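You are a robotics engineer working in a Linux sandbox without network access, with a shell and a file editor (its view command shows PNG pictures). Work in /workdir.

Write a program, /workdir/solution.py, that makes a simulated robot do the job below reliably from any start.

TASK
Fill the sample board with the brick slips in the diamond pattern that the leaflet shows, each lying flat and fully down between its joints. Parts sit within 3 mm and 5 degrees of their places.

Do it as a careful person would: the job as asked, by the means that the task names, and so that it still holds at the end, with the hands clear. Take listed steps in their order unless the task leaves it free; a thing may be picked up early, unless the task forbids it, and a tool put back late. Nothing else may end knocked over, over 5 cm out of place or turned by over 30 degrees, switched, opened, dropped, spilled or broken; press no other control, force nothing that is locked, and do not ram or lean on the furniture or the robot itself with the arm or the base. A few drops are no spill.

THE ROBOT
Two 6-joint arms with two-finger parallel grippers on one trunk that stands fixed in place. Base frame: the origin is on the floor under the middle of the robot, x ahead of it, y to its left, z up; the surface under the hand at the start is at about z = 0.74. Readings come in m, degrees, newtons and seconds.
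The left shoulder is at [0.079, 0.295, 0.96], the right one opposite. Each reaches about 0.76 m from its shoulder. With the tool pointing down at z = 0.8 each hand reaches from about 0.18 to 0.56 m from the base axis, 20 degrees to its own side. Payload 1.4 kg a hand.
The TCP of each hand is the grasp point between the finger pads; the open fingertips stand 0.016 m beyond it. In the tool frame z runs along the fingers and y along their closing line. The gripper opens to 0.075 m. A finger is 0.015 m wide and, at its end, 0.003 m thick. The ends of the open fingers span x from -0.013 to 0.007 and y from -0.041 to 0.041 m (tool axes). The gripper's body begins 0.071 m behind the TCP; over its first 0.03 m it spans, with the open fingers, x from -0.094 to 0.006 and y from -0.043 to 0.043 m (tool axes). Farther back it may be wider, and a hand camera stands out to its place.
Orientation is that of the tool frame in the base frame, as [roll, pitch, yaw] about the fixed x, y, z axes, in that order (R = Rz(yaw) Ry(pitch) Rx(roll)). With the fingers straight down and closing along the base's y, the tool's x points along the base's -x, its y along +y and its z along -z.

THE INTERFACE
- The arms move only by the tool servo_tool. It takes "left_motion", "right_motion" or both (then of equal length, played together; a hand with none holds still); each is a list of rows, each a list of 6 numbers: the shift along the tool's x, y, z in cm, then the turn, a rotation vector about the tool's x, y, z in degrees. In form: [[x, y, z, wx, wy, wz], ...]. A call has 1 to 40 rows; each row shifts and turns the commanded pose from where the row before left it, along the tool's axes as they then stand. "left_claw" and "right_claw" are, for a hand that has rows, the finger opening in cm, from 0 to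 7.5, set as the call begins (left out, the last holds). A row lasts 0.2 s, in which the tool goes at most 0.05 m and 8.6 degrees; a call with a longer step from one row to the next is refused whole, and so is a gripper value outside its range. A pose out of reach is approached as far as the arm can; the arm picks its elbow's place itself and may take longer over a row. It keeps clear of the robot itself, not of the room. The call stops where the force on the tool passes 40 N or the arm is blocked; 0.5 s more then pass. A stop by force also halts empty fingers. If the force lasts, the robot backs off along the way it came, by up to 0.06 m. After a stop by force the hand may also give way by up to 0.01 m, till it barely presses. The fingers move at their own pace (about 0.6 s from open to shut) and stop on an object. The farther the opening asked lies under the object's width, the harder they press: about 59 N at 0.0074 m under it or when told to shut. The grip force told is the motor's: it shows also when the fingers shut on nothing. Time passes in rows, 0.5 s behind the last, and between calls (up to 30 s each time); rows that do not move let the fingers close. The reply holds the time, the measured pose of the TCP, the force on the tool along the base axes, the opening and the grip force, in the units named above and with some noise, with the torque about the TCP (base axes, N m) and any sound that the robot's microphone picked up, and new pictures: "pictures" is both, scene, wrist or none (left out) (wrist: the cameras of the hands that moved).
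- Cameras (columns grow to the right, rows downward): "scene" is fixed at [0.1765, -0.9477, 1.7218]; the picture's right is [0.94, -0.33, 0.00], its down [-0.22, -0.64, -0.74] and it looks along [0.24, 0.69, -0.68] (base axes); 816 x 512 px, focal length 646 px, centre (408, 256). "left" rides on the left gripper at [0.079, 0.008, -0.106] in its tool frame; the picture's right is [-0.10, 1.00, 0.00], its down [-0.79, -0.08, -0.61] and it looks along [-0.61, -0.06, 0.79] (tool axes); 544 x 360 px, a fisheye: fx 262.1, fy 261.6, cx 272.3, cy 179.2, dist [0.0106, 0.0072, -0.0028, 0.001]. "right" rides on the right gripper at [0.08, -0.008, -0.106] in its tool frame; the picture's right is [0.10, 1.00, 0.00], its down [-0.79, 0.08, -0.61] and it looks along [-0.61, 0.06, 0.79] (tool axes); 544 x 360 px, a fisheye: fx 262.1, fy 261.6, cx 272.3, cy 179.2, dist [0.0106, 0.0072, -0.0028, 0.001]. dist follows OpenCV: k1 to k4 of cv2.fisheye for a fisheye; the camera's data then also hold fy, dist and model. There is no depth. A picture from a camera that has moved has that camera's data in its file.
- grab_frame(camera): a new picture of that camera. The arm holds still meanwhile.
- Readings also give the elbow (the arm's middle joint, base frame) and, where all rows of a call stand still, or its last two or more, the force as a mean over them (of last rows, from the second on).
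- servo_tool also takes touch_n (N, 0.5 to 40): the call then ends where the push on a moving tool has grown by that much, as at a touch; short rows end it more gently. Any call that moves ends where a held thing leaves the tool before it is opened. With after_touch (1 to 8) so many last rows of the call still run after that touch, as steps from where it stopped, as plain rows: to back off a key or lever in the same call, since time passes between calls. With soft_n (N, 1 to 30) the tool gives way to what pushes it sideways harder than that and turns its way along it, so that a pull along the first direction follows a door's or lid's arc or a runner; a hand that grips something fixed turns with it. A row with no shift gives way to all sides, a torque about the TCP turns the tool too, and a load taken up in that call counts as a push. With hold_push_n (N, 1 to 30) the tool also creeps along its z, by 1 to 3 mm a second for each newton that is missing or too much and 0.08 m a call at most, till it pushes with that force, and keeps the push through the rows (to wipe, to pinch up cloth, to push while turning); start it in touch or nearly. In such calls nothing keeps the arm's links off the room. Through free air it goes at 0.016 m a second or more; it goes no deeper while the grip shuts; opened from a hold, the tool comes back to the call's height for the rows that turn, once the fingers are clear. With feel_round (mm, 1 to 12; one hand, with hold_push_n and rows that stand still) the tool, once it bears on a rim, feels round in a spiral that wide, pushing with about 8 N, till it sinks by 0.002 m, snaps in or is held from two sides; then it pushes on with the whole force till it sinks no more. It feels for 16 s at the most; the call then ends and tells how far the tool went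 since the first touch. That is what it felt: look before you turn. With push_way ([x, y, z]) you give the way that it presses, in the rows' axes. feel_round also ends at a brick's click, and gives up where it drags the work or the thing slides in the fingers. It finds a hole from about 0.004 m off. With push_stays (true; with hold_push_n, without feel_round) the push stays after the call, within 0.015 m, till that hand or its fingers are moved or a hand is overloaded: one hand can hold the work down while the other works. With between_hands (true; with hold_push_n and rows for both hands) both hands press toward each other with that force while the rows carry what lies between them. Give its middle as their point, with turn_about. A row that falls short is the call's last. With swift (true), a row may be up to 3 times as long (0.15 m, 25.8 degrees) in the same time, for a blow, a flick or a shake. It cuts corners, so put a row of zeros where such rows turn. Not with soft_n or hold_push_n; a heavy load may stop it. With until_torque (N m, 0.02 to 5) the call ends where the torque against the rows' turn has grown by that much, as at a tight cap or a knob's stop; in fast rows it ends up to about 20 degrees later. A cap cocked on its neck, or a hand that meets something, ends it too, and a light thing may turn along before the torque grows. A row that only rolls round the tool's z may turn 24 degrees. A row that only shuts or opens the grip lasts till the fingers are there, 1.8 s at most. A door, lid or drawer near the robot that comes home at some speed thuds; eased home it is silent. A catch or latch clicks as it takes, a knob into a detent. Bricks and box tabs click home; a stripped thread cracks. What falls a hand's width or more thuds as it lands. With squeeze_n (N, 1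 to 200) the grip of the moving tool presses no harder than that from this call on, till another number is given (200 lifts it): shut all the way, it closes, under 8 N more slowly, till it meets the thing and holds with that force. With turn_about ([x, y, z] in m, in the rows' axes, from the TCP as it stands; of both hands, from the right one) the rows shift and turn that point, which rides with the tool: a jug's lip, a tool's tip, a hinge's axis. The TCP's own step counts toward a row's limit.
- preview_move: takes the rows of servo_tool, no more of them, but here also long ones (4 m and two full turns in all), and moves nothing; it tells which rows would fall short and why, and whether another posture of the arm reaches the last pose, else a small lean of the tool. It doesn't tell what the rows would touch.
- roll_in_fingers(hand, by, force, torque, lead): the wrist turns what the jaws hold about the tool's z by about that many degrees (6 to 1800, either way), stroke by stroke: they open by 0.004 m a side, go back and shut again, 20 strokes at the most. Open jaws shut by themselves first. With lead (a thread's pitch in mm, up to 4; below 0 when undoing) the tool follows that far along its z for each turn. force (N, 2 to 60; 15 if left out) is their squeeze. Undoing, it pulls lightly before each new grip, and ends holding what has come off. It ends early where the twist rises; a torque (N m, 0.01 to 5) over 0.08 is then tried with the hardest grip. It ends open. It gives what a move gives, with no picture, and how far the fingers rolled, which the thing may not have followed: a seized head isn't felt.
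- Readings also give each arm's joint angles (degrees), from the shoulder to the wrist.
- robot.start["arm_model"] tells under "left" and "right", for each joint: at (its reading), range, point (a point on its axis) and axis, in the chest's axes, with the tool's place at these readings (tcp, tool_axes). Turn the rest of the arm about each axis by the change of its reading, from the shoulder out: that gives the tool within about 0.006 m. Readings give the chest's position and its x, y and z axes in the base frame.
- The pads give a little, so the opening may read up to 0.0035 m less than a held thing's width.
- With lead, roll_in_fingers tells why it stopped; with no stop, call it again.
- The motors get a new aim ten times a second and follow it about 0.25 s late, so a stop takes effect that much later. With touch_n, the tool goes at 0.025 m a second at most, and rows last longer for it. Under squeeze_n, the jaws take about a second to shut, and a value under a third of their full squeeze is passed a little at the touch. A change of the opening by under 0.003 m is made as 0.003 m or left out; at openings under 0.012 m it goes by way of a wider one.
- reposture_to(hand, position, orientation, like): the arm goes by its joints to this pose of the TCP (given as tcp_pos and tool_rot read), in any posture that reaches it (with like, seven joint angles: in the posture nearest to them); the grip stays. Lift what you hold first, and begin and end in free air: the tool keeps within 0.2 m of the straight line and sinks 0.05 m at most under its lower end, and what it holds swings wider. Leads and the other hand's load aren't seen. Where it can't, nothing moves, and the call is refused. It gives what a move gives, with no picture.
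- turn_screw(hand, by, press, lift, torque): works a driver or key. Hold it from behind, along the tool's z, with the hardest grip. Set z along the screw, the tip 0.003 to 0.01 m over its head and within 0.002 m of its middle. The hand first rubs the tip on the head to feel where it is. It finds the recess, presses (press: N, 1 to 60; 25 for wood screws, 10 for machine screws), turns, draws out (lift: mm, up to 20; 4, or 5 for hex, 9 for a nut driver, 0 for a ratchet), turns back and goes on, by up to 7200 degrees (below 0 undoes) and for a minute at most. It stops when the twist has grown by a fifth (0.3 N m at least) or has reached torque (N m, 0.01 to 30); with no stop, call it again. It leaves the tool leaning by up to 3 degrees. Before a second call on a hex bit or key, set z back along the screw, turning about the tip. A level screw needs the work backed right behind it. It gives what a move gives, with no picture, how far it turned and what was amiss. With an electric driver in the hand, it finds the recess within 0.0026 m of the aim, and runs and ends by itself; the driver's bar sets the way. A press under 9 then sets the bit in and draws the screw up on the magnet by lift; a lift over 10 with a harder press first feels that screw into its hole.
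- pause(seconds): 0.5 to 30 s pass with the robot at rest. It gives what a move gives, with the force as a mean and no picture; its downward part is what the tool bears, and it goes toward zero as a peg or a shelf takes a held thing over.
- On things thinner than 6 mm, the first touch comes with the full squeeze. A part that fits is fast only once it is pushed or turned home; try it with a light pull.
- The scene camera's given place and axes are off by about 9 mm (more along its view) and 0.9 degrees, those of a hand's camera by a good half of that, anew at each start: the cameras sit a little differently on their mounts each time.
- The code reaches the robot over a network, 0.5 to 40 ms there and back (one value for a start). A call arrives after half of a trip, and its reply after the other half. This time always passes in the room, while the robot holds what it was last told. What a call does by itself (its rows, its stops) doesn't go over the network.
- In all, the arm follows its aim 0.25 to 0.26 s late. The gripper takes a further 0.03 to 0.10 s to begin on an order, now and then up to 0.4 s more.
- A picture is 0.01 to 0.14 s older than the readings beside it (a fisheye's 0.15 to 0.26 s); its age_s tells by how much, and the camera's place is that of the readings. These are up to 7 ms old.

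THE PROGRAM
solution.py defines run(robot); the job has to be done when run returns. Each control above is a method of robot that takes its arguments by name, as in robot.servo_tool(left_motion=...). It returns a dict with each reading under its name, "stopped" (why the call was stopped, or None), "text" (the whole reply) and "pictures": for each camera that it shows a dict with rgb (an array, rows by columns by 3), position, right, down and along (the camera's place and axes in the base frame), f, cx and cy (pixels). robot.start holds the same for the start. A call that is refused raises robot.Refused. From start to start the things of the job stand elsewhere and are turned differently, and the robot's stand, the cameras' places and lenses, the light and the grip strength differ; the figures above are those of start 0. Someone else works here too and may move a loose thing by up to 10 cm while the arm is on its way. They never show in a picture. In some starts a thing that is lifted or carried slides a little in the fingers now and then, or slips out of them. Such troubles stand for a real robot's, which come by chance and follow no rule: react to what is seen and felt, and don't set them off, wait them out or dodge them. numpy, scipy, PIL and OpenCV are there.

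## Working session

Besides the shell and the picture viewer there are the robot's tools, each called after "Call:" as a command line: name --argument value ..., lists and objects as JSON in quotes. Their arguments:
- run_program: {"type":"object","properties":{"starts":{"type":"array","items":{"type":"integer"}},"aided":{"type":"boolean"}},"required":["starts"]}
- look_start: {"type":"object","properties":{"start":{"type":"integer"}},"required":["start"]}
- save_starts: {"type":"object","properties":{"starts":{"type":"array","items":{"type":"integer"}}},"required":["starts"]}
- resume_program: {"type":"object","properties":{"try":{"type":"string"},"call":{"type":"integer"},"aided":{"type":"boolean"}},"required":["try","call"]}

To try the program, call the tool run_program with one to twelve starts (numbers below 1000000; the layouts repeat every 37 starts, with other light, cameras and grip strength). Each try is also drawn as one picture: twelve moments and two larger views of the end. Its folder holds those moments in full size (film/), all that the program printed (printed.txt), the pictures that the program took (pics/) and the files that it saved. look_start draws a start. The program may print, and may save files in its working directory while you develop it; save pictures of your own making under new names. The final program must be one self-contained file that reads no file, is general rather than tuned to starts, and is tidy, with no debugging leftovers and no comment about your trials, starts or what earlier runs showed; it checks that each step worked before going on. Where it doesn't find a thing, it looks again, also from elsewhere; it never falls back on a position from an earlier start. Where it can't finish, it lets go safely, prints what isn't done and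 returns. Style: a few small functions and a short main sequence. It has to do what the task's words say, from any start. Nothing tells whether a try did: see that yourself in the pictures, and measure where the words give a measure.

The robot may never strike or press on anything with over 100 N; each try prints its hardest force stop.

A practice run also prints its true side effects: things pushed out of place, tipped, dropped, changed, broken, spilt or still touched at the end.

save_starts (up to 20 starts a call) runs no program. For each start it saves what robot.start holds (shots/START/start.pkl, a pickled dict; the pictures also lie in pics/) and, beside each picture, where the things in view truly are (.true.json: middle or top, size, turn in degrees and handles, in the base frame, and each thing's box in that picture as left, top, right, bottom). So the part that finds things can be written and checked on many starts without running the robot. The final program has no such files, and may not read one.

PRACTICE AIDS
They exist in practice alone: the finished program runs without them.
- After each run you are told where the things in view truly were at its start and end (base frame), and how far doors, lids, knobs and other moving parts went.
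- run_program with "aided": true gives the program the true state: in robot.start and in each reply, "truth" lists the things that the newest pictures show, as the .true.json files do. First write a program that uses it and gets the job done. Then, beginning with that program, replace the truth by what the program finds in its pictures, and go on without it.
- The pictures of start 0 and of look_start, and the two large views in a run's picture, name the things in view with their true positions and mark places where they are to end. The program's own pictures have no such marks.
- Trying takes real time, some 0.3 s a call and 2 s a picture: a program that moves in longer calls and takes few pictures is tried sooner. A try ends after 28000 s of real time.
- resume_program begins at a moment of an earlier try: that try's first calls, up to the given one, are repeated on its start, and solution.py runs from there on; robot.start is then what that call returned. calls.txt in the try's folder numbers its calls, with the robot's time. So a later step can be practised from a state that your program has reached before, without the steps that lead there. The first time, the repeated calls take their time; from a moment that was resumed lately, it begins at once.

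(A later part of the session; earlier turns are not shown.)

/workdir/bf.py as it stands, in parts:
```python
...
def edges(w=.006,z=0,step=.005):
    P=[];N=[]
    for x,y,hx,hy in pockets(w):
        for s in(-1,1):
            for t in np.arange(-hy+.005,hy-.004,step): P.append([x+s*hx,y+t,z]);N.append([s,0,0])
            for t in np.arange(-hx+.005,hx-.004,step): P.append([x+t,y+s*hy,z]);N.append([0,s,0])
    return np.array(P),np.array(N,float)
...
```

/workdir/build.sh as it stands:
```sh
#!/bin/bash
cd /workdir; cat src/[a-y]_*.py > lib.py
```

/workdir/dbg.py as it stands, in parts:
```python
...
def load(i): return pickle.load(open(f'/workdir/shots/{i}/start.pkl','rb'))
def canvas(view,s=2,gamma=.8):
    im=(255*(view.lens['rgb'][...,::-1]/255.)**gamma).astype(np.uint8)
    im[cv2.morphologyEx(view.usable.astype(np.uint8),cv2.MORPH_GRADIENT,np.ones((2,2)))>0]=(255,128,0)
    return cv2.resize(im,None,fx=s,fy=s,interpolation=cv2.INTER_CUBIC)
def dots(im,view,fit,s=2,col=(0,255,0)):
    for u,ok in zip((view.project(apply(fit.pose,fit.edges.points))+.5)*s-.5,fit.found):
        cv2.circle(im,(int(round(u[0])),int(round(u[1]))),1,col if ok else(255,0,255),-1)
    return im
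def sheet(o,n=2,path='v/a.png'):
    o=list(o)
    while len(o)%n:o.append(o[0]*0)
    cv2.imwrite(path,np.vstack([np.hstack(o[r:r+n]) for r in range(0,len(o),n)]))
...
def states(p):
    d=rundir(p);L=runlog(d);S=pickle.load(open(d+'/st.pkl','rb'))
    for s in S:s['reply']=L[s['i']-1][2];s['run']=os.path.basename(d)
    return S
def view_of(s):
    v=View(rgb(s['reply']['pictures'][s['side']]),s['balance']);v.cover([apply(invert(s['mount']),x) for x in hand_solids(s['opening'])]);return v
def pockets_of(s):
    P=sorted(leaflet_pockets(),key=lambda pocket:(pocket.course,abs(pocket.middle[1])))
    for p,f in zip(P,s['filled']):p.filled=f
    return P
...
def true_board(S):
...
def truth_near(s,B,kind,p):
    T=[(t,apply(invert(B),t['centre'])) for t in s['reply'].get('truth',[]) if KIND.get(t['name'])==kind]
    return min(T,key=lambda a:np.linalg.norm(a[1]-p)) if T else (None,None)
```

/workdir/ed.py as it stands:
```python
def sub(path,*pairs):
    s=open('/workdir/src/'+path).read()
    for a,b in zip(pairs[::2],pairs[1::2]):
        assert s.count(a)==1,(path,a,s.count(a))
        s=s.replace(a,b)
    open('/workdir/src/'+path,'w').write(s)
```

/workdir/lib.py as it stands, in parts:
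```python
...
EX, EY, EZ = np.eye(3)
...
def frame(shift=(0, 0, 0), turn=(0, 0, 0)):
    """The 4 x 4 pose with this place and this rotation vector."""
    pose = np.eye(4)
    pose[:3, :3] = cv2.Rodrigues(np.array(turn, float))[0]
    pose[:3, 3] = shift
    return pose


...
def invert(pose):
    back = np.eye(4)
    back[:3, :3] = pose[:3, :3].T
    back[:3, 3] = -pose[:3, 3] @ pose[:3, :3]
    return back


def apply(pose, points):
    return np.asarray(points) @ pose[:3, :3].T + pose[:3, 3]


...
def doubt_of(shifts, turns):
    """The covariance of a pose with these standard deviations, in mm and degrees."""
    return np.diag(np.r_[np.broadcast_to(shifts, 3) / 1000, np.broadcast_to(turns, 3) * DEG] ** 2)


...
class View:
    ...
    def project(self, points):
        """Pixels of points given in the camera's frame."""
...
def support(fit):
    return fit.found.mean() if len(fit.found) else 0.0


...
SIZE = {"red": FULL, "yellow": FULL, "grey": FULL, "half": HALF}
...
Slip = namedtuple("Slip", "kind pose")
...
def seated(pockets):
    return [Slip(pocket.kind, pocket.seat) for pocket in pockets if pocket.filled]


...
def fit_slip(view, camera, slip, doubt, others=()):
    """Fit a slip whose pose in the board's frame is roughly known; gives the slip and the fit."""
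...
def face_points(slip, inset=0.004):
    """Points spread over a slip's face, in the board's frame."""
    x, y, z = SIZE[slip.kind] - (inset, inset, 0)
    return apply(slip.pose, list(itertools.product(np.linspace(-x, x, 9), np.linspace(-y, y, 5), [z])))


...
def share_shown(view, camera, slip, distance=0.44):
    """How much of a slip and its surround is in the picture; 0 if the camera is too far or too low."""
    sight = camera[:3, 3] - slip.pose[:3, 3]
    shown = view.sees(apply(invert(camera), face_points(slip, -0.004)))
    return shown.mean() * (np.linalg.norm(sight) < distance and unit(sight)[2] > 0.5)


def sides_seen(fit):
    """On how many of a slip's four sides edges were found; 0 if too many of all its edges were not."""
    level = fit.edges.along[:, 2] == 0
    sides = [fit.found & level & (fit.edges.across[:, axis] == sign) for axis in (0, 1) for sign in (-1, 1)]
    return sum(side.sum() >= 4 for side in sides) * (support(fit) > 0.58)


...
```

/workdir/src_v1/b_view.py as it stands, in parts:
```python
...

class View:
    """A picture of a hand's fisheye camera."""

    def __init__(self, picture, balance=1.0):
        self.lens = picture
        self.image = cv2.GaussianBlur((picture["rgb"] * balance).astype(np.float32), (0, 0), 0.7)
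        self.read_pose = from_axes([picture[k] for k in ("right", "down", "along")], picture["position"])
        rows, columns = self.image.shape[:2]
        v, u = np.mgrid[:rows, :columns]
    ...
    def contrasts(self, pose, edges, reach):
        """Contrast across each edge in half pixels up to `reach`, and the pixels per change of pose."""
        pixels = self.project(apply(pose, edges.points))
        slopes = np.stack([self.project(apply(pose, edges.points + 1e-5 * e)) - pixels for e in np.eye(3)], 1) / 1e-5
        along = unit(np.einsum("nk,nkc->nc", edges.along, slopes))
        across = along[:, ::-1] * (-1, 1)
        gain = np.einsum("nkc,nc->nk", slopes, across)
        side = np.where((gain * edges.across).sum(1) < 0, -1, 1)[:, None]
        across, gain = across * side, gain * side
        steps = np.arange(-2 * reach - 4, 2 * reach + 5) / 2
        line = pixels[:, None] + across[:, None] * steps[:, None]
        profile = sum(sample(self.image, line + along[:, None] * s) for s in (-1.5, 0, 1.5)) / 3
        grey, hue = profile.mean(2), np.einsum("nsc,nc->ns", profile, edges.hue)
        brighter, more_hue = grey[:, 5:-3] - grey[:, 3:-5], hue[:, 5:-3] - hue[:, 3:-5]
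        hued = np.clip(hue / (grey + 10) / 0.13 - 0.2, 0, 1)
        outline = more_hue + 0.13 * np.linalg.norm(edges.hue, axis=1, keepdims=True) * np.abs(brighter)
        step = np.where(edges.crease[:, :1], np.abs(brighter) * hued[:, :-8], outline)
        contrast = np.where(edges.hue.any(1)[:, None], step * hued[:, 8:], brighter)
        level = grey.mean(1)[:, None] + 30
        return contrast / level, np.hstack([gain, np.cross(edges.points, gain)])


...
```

View /workdir/runs/012_start19/film.png

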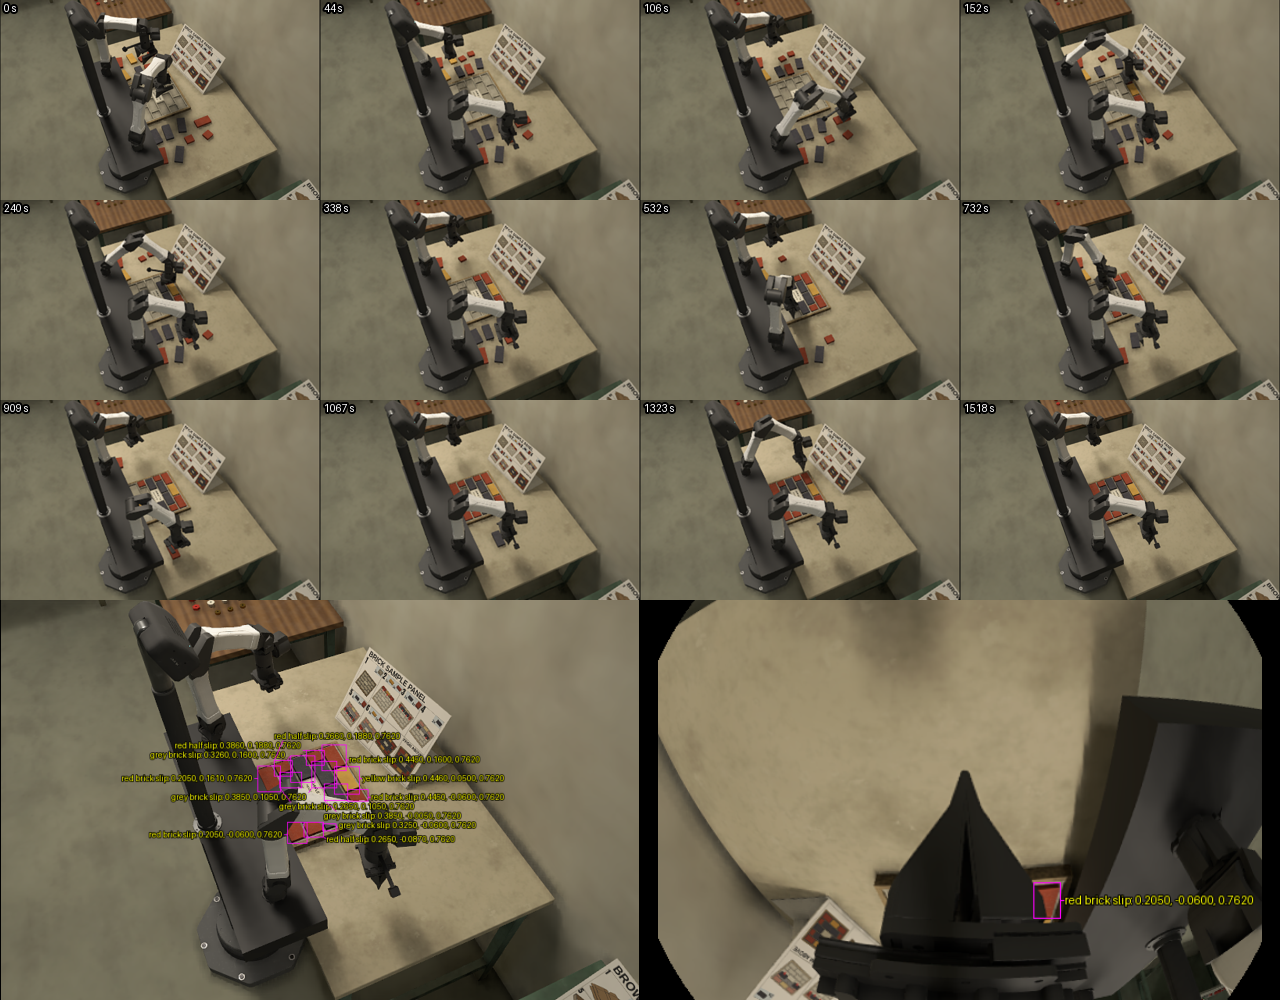

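```bash
cd /workdir && cat > ev5.py <<'E'
from dbg import *
import sys,lib
np.set_printoptions(precision=1,suppress=True,linewidth=200,sign=' ',floatmode='fixed')
rng=np.random.default_rng(0)
def measure(v,cam,kind,seat,others):
    home=Slip(kind,seat);o=[]
    for d in (doubt_of(.5,.4),doubt_of(.8,.8),doubt_of(4,(8,5,3))):
        sl,f=fit_slip(v,cam,home,d,others);off=face_points(sl,0)-face_points(home,0)
        level=f.edges.along[:,2]==0
        sd=[(level&(f.edges.across[:,a]==s)) for a in(0,1) for s in(-1,1)]
        o.append(dict(sup=support(f),sides=sides_seen(f),lat=np.abs(off[:,:2]).max()*1e3,rise=off[:,2].max()*1e3,worst=min((f.found&x).sum()/max(x.sum(),1) for x in sd),least=min(x.sum() for x in sd)))
    return o
R=[]
for p in sys.argv[1:]:
    S=states(p);B=true_board(S)
    for s in S:
        if s['who'] not in('check','inspect'):continue
        v=view_of(s);cam=s['cam'];P=pockets_of(s);sl=seated(P)
        for pk in P:
            if not pk.filled:continue
            home=Slip(pk.kind,pk.seat)
            if share_shown(v,cam,home,.28)<.9:continue
            t,c=truth_near(s,B,pk.kind,pk.seat[:3,3])
            if t is None or np.linalg.norm(c-pk.seat[:3,3])>.002:continue
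            others=[x for x in sl if x.pose is not pk.seat]
            info=(s['run'][-7:],s['i'],pk.kind,pk.course,round(pk.middle[1],3),round(share_shown(v,cam,home),2),round(np.linalg.norm(cam[:3,3]-pk.middle),2))
            R.append((1,info,measure(v,cam,pk.kind,pk.seat,others)))
            ax=rng.integers(2);sg=rng.choice([-1,1]);h=SIZE[pk.kind];e=np.eye(3)[ax]*sg
            low=-h*(e+EZ);up=frame(low+e*rng.uniform(.0025,.004),np.cross(e,EZ)*np.arcsin(.01/2/h[ax]))@frame(-low)
            fake=pk.seat@invert(up)
            old=lib.BOARD_BOX;lib.BOARD_BOX=(old[0],old[1]*(1,1,.8))
            R.append((0,info+(ax,sg),measure(v,cam,pk.kind,fake,others)));lib.BOARD_BOX=old
pickle.dump(R,open('home.pkl','wb'));print(len(R))
E
./build.sh; time python ev5.py 012_start19 012_start4
```

```text
512
real	0m20.862s
user	0m20.570s
sys	0m0.272s
```

```bash
cd /workdir && cat > t.py <<'E'
import pickle,numpy as np
R=pickle.load(open('home.pkl','rb'))
def judge(m,k,bonus,sup,worst,rise=4.5,lat=3):
    a=m[2] if m[2]['sup']>m[k]['sup']+bonus else m[k]
    return a['sides']==4 and a['sup']>sup and a['worst']>worst and a['lat']<lat and a['rise']<rise
for k in(0,1):
  for bonus in(.04,.08):
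    for sup,worst in((.58,0),(.8,0),(.8,.4),(.85,.5)):
        print(k,bonus,sup,worst,'pos fail',sum(not judge(m,k,bonus,sup,worst) for y,i,m in R if y),'neg pass',sum(judge(m,k,bonus,sup,worst) for y,i,m in R if not y))
f=lambda m:' | '.join('%.2f s%d l%.1f r%.1f w%.2f n%d'%tuple(a.values()) for a in m)
for y,i,m in R:
    if judge(m,1,.08,.8,.4)!=y:print(y,i,f(m))
E
python t.py
```

```text
0 0.04 0.58 0 pos fail 13 neg pass 1
0 0.04 0.8 0 pos fail 18 neg pass 1
0 0.04 0.8 0.4 pos fail 18 neg pass 1
0 0.04 0.85 0.5 pos fail 31 neg pass 1
0 0.08 0.58 0 pos fail 12 neg pass 2
0 0.08 0.8 0 pos fail 18 neg pass 2
0 0.08 0.8 0.4 pos fail 19 neg pass 2
0 0.08 0.85 0.5 pos fail 34 neg pass 1
1 0.04 0.58 0 pos fail 11 neg pass 3
1 0.04 0.8 0 pos fail 15 neg pass 2
1 0.04 0.8 0.4 pos fail 15 neg pass 2
1 0.04 0.85 0.5 pos fail 30 neg pass 2
1 0.08 0.58 0 pos fail 9 neg pass 6
1 0.08 0.8 0 pos fail 13 neg pass 4
1 0.08 0.8 0.4 pos fail 13 neg pass 4
1 0.08 0.85 0.5 pos fail 28 neg pass 2
1 ('start19', 93, 'yellow', 0, np.float64(0.0), np.float64(1.0), np.float64(0.26)) 0.74 s4 l0.6 r0.3 w0.44 n11 | 0.79 s4 l0.9 r0.6 w0.44 n11 | 0.96 s4 l4.6 r4.3 w1.00 n11
0 ('start19', 136, 'grey', 1, np.float64(-0.055), np.float64(1.0), np.float64(0.26), np.int64(0), np.int64(1)) 0.83 s4 l0.8 r-0.2 w0.56 n11 | 0.84 s4 l1.2 r-0.1 w0.56 n11 | 0.91 s4 l1.3 r7.7 w1.00 n11
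1 ('start19', 298, 'grey', 1, np.float64(-0.055), np.float64(1.0), np.float64(0.22)) 0.63 s3 l0.4 r0.8 w0.06 n11 | 0.76 s4 l0.8 r1.8 w0.67 n11 | 0.79 s4 l1.5 r3.1 w0.91 n11
1 ('start19', 517, 'grey', 2, np.float64(0.11), np.float64(0.98), np.float64(0.2)) 0.62 s3 l0.5 r0.1 w0.11 n11 | 0.62 s3 l0.6 r0.2 w0.06 n11 | 0.84 s4 l1.2 r4.6 w0.91 n11
1 ('start19', 576, 'half', 3, np.float64(0.138), np.float64(1.0), np.float64(0.24)) 0.69 s3 l0.3 r0.2 w0.27 n11 | 0.85 s4 l0.5 r0.7 w0.55 n11 | 0.98 s4 l3.1 r3.9 w1.00 n11
0 ('start19', 619, 'grey', 2, np.float64(0.11), np.float64(1.0), np.float64(0.24), np.int64(0), np.int64(-1)) 0.33 s0 l1.2 r0.4 w0.00 n11 | 0.85 s4 l2.6 r0.9 w0.72 n11 | 0.93 s4 l2.5 r6.7 w1.00 n11
0 ('start19', 676, 'half', 3, np.float64(-0.137), np.float64(0.91), np.float64(0.23), np.int64(0), np.int64(1)) 0.84 s3 l1.3 r0.4 w0.11 n9 | 0.84 s3 l1.6 r0.8 w0.22 n9 | 0.95 s4 l1.5 r4.5 w0.75 n8
1 ('_start4', 289, 'grey', 2, np.float64(0.11), np.float64(1.0), np.float64(0.19)) 0.74 s4 l0.4 r0.1 w0.61 n11 | 0.68 s4 l0.5 r0.0 w0.50 n11 | 0.75 s4 l0.8 r-1.1 w0.56 n11
1 ('_start4', 314, 'grey', 3, np.float64(-0.055), np.float64(1.0), np.float64(0.19)) 0.65 s4 l0.3 r0.2 w0.44 n11 | 0.67 s4 l0.3 r0.6 w0.44 n11 | 0.74 s4 l0.9 r4.1 w0.50 n11
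1 ('_start4', 336, 'grey', 3, np.float64(0.055), np.float64(1.0), np.float64(0.2)) 0.71 s4 l0.3 r0.3 w0.56 n11 | 0.81 s4 l0.8 r1.1 w0.44 n11 | 0.94 s4 l1.2 r4.9 w0.94 n11
1 ('_start4', 575, 'grey', 3, np.float64(-0.055), np.float64(0.98), np.float64(0.22)) 0.82 s4 l0.3 r0.4 w0.39 n11 | 0.82 s4 l0.4 r0.8 w0.39 n11 | 0.93 s4 l0.8 r4.6 w0.89 n11
1 ('_start4', 582, 'grey', 1, np.float64(-0.055), np.float64(1.0), np.float64(0.25)) 0.66 s3 l0.5 r0.4 w0.06 n11 | 0.65 s3 l0.5 r1.1 w0.06 n11 | 0.86 s4 l1.9 r6.3 w0.91 n11
1 ('_start4', 613, 'grey', 3, np.float64(0.055), np.float64(0.93), np.float64(0.21)) 0.79 s3 l0.4 r0.2 w0.50 n3 | 0.78 s3 l0.5 r0.2 w0.50 n3 | 0.86 s3 l1.2 r3.9 w0.83 n3
1 ('_start4', 619, 'grey', 1, np.float64(-0.055), np.float64(1.0), np.float64(0.25)) 0.66 s3 l0.5 r0.3 w0.06 n11 | 0.65 s3 l0.4 r0.9 w0.06 n11 | 0.93 s4 l1.5 r5.9 w0.91 n11
1 ('_start4', 658, 'grey', 3, np.float64(-0.055), np.float64(0.93), np.float64(0.24)) 0.63 s4 l0.5 r0.3 w0.44 n7 | 0.75 s4 l1.6 r0.6 w0.44 n7 | 0.80 s4 l2.9 r-0.5 w0.44 n8
1 ('_start4', 664, 'grey', 1, np.float64(-0.055), np.float64(1.0), np.float64(0.25)) 0.67 s3 l0.4 r0.4 w0.06 n11 | 0.63 s3 l0.3 r1.1 w0.06 n11 | 0.88 s4 l1.9 r6.3 w0.91 n11
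0 ('_start4', 664, 'grey', 2, np.float64(0.11), np.float64(1.0), np.float64(0.25), np.int64(0), np.int64(-1)) 0.74 s4 l1.1 r0.5 w0.39 n11 | 0.87 s4 l1.9 r1.0 w0.72 n11 | 0.83 s4 l1.5 r5.8 w1.00 n11
```

```bash
cd /workdir && cat > t2.py <<'E'
from dbg import *
o=[]
for p,i,course,y in (('012_start4',582,1,-.055),('012_start19',517,2,.11),('012_start4',336,3,.055),('012_start19',298,1,-.055)):
    s=[s for s in states(p) if s['i']==i][0];v=view_of(s);cam=s['cam'];P=pockets_of(s)
    pk=[q for q in P if q.course==course and abs(q.middle[1]-y)<.01][0];others=[x for x in seated(P) if x.pose is not pk.seat]
    c=v.project(apply(invert(cam),pk.seat[:3,3]))*4
    for d in (None,doubt_of(.8,.8),doubt_of(4,(8,5,3))):
        im=canvas(v,4,.55)
        if d is not None:im=dots(im,v,fit_slip(v,cam,Slip(pk.kind,pk.seat),d,others)[1],4)
        im=cv2.getRectSubPix(im,(600,440),tuple(c));o.append(im)
sheet(o,3)
E
python t2.py
```

```text
(no output)
```

View /workdir/v/a.png

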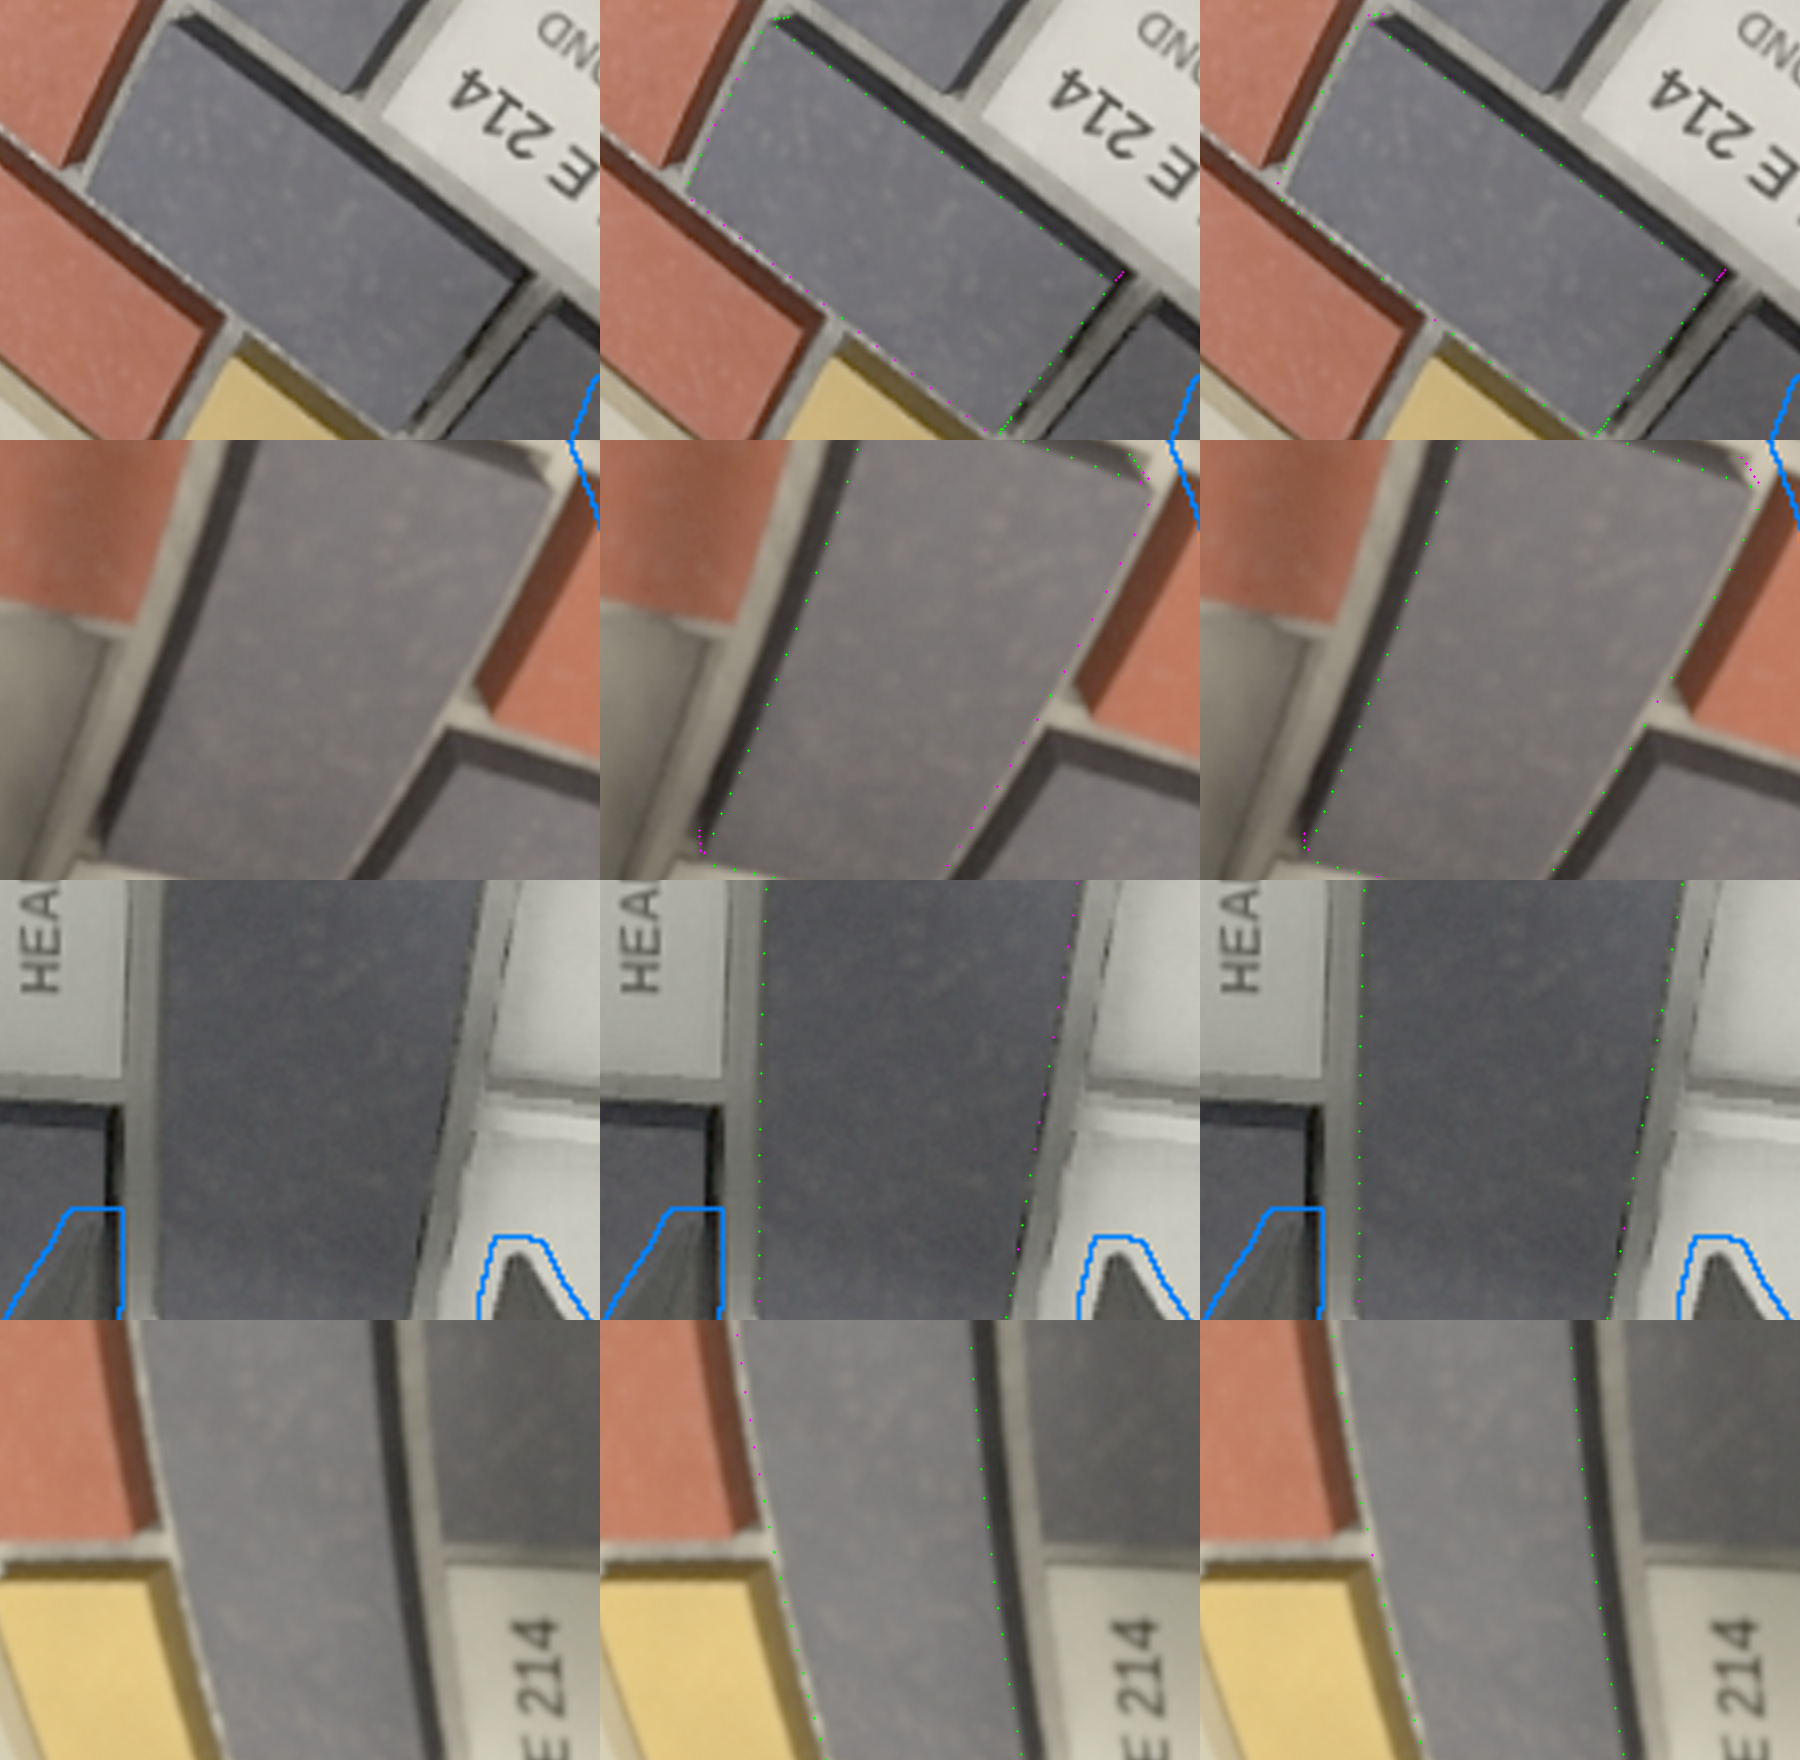

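```bash
cd /workdir && cp src/b_view.py /tmp/b_view.bak && cat > t.py <<'E'
import pickle,numpy as np
R=pickle.load(open('home.pkl','rb'))
def judge(m,k,bonus,sup,worst,rise=4.5,lat=3):
    a=m[2] if m[2]['sup']>m[k]['sup']+bonus else m[k]
    return a['sides']==4 and a['sup']>sup and a['worst']>worst and a['lat']<lat and a['rise']<rise
print([(sum(not judge(m,k,bonus,.58,0) for y,i,m in R if y),sum(judge(m,k,bonus,.58,0) for y,i,m in R if not y)) for k in(0,1) for bonus in(-1,.04,.08)])
for kind in('grey','red','half','yellow'):
    p=np.array([[m[0]['sup'],m[2]['sup'],m[2]['rise']] for y,i,m in R if y and i[2]==kind]);n=np.array([[m[0]['sup'],m[2]['sup'],m[2]['rise']] for y,i,m in R if not y and i[2]==kind])
    print(kind,'pos',p.mean(0).round(2),np.percentile(p[:,2],[90,97,100]).round(1),'neg',n.mean(0).round(2),np.percentile(n[:,2],[0,3,10]).round(1))
E
python t.py
python - <<'E'
from ed import sub
sub('b_view.py','''        brighter, more_hue =''','''        hue = np.maximum(hue, -CLIP * grey)
        brighter, more_hue =''','class View:','CLIP = 0.15\n\n\nclass View:')
E
./build.sh; python ev5.py 012_start19 012_start4; python t.py
sed -i 's/np.abs(brighter)$/np.where(edges.hue[:, 2:] > 0, -brighter, np.abs(brighter))/' src/b_view.py; grep -n "outline =" src/b_view.py; ./build.sh; python ev5.py 012_start19 012_start4; python t.py
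```

```text
[(19, np.int64(2)), (13, np.int64(1)), (12, np.int64(2)), (19, np.int64(2)), (11, np.int64(3)), (9, np.int64(6))]
grey pos [0.85 0.92 2.09] [4.6 6.3 7.4] neg [ 0.46  0.89 10.06] [5.4 6.7 7.6]
red pos [0.95 0.97 0.94] [2.8 3.2 4.3] neg [0.46 0.95 9.84] [7.6 8.  8.4]
half pos [0.94 0.96 1.31] [2.9 3.3 3.9] neg [0.51 0.93 9.15] [1.7 4.5 6.5]
yellow pos [0.96 0.96 1.73] [3.3 4.4 4.4] neg [ 0.53  0.94 10.43] [7.8 8.1 8.6]
512
[(19, np.int64(2)), (12, np.int64(1)), (11, np.int64(3)), (19, np.int64(2)), (9, np.int64(3)), (7, np.int64(5))]
grey pos [0.88 0.92 1.81] [4.6 5.8 7.1] neg [0.46 0.89 9.89] [5.  6.6 7.6]
red pos [0.95 0.97 0.94] [2.8 3.2 4.3] neg [0.46 0.95 9.84] [7.6 8.  8.4]
half pos [0.94 0.96 1.31] [2.9 3.3 3.9] neg [0.51 0.93 9.15] [1.7 4.5 6.5]
yellow pos [0.96 0.96 1.73] [3.3 4.4 4.4] neg [ 0.53  0.94 10.43] [7.8 8.1 8.6]
90:        outline = more_hue + 0.13 * np.linalg.norm(edges.hue, axis=1, keepdims=True) * np.where(edges.hue[:, 2:] > 0, -brighter, np.abs(brighter))
512
[(35, np.int64(2)), (35, np.int64(1)), (39, np.int64(2)), (35, np.int64(2)), (34, np.int64(1)), (37, np.int64(3))]
grey pos [0.83 0.92 2.89] [5.5 7.5 9.4] neg [ 0.42  0.89 10.98] [5.6 7.3 8.3]
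red pos [0.95 0.97 0.94] [2.8 3.2 4.3] neg [0.46 0.95 9.84] [7.6 8.  8.4]
half pos [0.94 0.96 1.31] [2.9 3.3 3.9] neg [0.51 0.93 9.15] [1.7 4.5 6.5]
yellow pos [0.96 0.96 1.73] [3.3 4.4 4.4] neg [ 0.53  0.94 10.43] [7.8 8.1 8.6]
```

```bash
cd /workdir && cp /tmp/b_view.bak src/b_view.py && grep -n "STOPPED" runs/01*/trace.txt | cut -c1-260; python - <<'E'
import pickle,re,collections,glob
C=collections.Counter()
for f in glob.glob('/workdir/runs/0*/log.pkl'):
    for n,k,r in pickle.load(open(f,'rb')):
        t=r.get('text') or r.get('refused') or ''
        for line in t.split('\n'):
            if re.match(r'^(t|left_\w+|right_\w+|chest \w+|left_joint angles|right_joint angles):',line):continue
            C[n,re.sub(r'-?\d+(\.\d+)?','N',line)[:220]]+=1
for k,v in C.most_common(40):print(v,k)
E
```

```text
runs/012_start19/trace.txt:277:231 STOPPED stopped in row 7 (right hand): the held thing left the tool; the commanded pose is now the measured one
runs/012_start19/trace.txt:413:346 STOPPED stopped in row 8 (right hand): the held thing left the tool; the commanded pose is now the measured one
runs/012_start19/trace.txt:550:460 STOPPED stopped in row 9 (right hand): the arm was blocked (arm near the robot's body); the commanded pose is now the measured oneTraceback (most recent call last):
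  File "<stdin>", line 4, in <module>
ValueError: too many values to unpack (expected 3)
```

```bash
cd /workdir && python - <<'E'
import pickle,re,collections,glob
C=collections.Counter()
for f in glob.glob('/workdir/runs/0*/log.pkl'):
    L=pickle.load(open(f,'rb'))
    try:
      for n,k,r in L:
        t=r.get('text') or r.get('refused') or ''
        for line in t.split('\n'):
            if re.match(r'^(t|left_\w+|right_\w+|chest \w+|left_joint angles|right_joint angles):',line):continue
            C[n,re.sub(r'-?\d+(\.\d+)?','N',line)[:300]]+=1
    except ValueError:pass
for k,v in C.most_common(30):print(v,k)
E
sed -n 525,560p runs/012_start19/trace.txt | cut -c1-160
```

```text
889 ('servo_tool', "left joints allow a turn about the tool's z of: [N, N]")
824 ('servo_tool', "right joints allow a turn about the tool's z of: [N, N]")
424 ('servo_tool', 'left_mean force: [N, N, N]')
424 ('servo_tool', 'right_mean force: [N, N, N]')
376 ('grab_frame', 'taken')
141 ('servo_tool', 'stops so far: N')
44 ('preview_move', 'every row is in reach')
26 ('preview_move', "left hand would fall short: row N (row N: the arm would meet the robot's body; short by N m and N degrees; no clear posture reaches the last pose from here)")
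26 ('preview_move', "right hand would fall short: row N (row N: the arm would meet the robot's body; short by N m and N degrees; no clear posture reaches the last pose from here)")
5 ('preview_move', "left hand would fall short: row N (row N: the arm would meet the robot's body; short by N m and N degrees; no clear posture reaches the last pose from here; it does with the tool turned by [N, N, N] degrees about the base axes)")
5 ('preview_move', "right hand would fall short: row N (row N: the arm would meet the robot's body; short by N m and N degrees; no clear posture reaches the last pose from here; it does with the tool turned by [N, N, N] degrees about the base axes)")
2 ('servo_tool', 'right hand out of reach, approached as far as the arm can: row N (row N: joint N at its end (N is at the shoulder); short by N m and N degrees)')
2 ('servo_tool', 'stopped in row N (right hand): the held thing left the tool; the commanded pose is now the measured one')
2 ('servo_tool', "right hand out of reach, approached as far as the arm can: row N (row N: the arm would meet the robot's body; short by N m and N degrees)")
2 ('preview_move', 'left hand would fall short: row N (row N: joint N at its end (N is at the shoulder); short by N m and N degrees; no clear posture reaches the last pose from here; it does with the tool turned by [N, N, N] degrees about the base axes)')
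1 ('servo_tool', 'right hand out of reach, approached as far as the arm can: row N (row N: joint N, N at its end (N is at the shoulder); short by N m and N degrees)')
1 ('servo_tool', "stopped in row N (right hand): the arm was blocked (arm near the robot's body); the commanded pose is now the measured one")
1 ('servo_tool', 'stopped in row N (left hand): the held thing left the tool; the commanded pose is now the measured one')
1 ('servo_tool', "left hand out of reach, approached as far as the arm can: row N (row N: the arm would meet the robot's body; short by N m and N degrees)")
1 ('preview_move', 'right hand would fall short: row N (row N: joint N at its end (N is at the shoulder); short by N m and N degrees; no clear posture reaches the last pose from here; it does with the tool turned by [N, N, N] degrees about the base axes)')
437   go [-1.2 -3.  -0.   0.9 -0.4  3. ] [-0.4, -0.3, 1.9]
438   go [-1.7 -1.6  1.5  1.3 -0.3  2.7] [-0.8, 0.0, 1.9]
439   go [-2.3 -0.5  0.   1.2 -0.4  2.8] [-0.9, -0.1, 1.6]
440   go [-0.8 -1.8 -0.1  1.1 -0.7  2.6] [-1.0, 0.5, 0.3]
441   go [ 0.4 -2.1  0.1  1.  -0.8  2.7] [0.6, 0.2, -0.4]
442   go [-9.1  9.8  8.2  1.1  1.9  2.6] [-1.8, -0.8, 4.8]
443   go [-2.6  5.6 -2.   0.6 -0.1  2. ] [0.5, 0.6, -1.4]
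446 board 0.000 0 [-0. -0.  0.  0.  0.  0.]
446 scan 3 [('red', -65, -409, -13, 0, 0, 90), ('grey', -5, -349, -13, 0, 0, 89)]
446 CHOSE red 4 3.214 ('Carry', False, 'right', array([ -65.5, -409.2,  -12.5,    0. ,    0.2,   89.6]))
448 board 0.000 0 [-0. -0.  0.  0.  0.  0.]
448 scan 3 [('red', -65, -412, -12, 0, 0, 89)]
448 CHOSE red 4 3.213 ('Carry', False, 'right', array([ -65. , -412.3,  -12.5,   -0.4,    0.4,   89.1]))
449   go [-2.7  0.5  1.2  0.1  0.5  4.2] [-1.6, -0.8, 0.7]
450   go [-1.3 -1.4  1.7 -0.2  0.3  4.1] [-1.1, 0.2, 0.7]
451   go [-2.   0.1  2.1 -0.3  0.6  4.5] [0.1, -0.5, 1.3]
452   go [-2.6 -0.1  0.4 -0.1  0.6  4.1] [-0.4, 0.5, 0.0]
453   go [-1.7  0.3  0.8 -0.   0.6  3.9] [-1.2, 0.0, 0.4]
454   go [-1.9 -0.1  0.8 -0.   0.6  3.7] [-0.1, 0.0, 0.5]
455   go [-3.1  0.5  1.6 -0.2  0.4  3.9] [-2.2, -0.7, 2.2]
455 NOPICK
457   go [-1.7 -2.1  0.2 -0.   0.7  3.4] [1.7, 0.1, -1.9]
459 board 0.000 6 [-0. -0.  0.  0.  0.  0.]
459 scan 3 [('red', -66, -410, -13, -1, 0, 91), ('grey', -5, -350, -12, 0, 0, 89)]
459 CHOSE red 4 3.216 ('Carry', False, 'right', array([ -66.3, -410.2,  -12.6,   -1. ,   -0.3,   90.7]))
460 STOPPED stopped in row 9 (right hand): the arm was blocked (arm near the robot's body); the commanded pose is now the measured one
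461 board 0.000 0 [-0. -0.  0.  0.  0.  0.]
461 scan 3 [('red', -67, -412, -13, -1, 0, 91), ('grey', -4, -352, -13, 0, 0, 89)]
461 CHOSE red 4 3.217 ('Carry', False, 'right', array([ -66.8, -411.6,  -12.5,   -0.8,   -0.4,   90.6]))
463 board 0.000 0 [-0. -0.  0.  0.  0.  0.]
463 scan 3 [('red', -67, -412, -13, 0, 0, 90)]
463 CHOSE red 4 3.218 ('Carry', False, 'right', array([ -67.2, -411.8,  -12.8,   -0.4,    0.5,   90.2]))
464   go [ 1.6 -0.4  1.9 -0.1 -0.1  0.1] [0.7, -0.6, 0.1]
465   go [-2.6  1.1 -1.7  0.3  0.4 -0.2] [0.0, 0.0, 0.6]
466   go [-0.   0.4  0.1  0.1  0.1 -0.1] [-0.6, 0.2, 0.1]
467   go [ 1.8 -0.5  0.8  0.  -0.2 -0.1] [1.3, 0.9, 1.5]
```

```bash
cd /workdir && python - <<'E'
import pickle,re,collections,glob
for f in sorted(glob.glob('/workdir/runs/01*/log.pkl')):
    L=pickle.load(open(f,'rb'))
    for i,(n,k,r) in enumerate(L,1):
        t=r.get('text') or ''
        if 'out of reach' in t:
            s='left' if 'left_motion' in k else 'right'
            print(f[-22:],i,[l for l in t.split('\n') if 'out of reach' in l],len(k[s+'_motion']),r[s+'_joint angles'],r[s+'_tcp_pos'])
print(L[0][2]['arm_model']['left']['range'],L[0][2]['arm_model']['right']['range'])
E
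```

```text
ns/012_start19/log.pkl 432 ["right hand out of reach, approached as far as the arm can: row 16 (row 16: the arm would meet the robot's body; short by 0.009 m and 6.0 degrees)"] 17 [-28.3, 19.4, 0.0, 129.7, 53.7, 92.3, -6.3] [0.1886, -0.3822, 0.8253]
ns/012_start19/log.pkl 458 ["right hand out of reach, approached as far as the arm can: row 11 (row 11: the arm would meet the robot's body; short by 0.004 m and 6.0 degrees)"] 30 [-6.2, -7.2, 0.0, 146.4, 37.4, 105.0, 23.2] [0.2223, -0.3441, 0.8344]
[[-148.0, 173.0], [-88.0, 118.0], [0.0, 0.0], [2.0, 175.0], [-88.0, 88.0], [2.0, 178.0], [-118.0, 118.0]] [[-148.0, 173.0], [-88.0, 118.0], [0.0, 0.0], [2.0, 175.0], [-88.0, 88.0], [2.0, 178.0], [-118.0, 118.0]]
```

```bash
cd /workdir && python - <<'E'
import json,glob,collections
C=collections.Counter()
for f in glob.glob('shots/*/pics/*.true.json')+glob.glob('shots/*/*.true.json'):
    d=json.load(open(f))
    for t in (d if isinstance(d,list) else d.get('things',[])):C[t['name']]+=1
print(C)
print(open(f).read()[:600])
E
cat runs/012_start19/printed.txt | tail -20
```

```text
Counter({'grey brick slip': 360, 'red brick slip': 240, 'red half slip': 240, 'yellow brick slip': 120})
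{"time_s": 0.0, "things": [{"name": "red brick slip", "centre": [0.498, -0.316, 0.75], "size": [0.1, 0.05, 0.02], "yaw": -81.0, "tilt": 0, "foot_top_z": [0.74, 0.76], "box": [67, 199, 112, 234]}, {"name": "yellow brick slip", "centre": [0.333, 0.368, 0.75], "size": [0.1, 0.05, 0.02], "yaw": -85.0, "tilt": 0, "foot_top_z": [0.74, 0.76], "box": [407, 40, 487, 109]}, {"name": "red brick slip", "centre": [0.24, -0.482, 0.75], "size": [0.1, 0.05, 0.02], "yaw": -94.0, "tilt": 0, "foot_top_z": [0.74, 0.76], "box": [-26, 114, 10, 152]}, {"name": "red half slip", "centre": [0.565, -0.429, 0.75], "size"
Not done: no yellow slip lies at y = 0.000 m in course 5.
```

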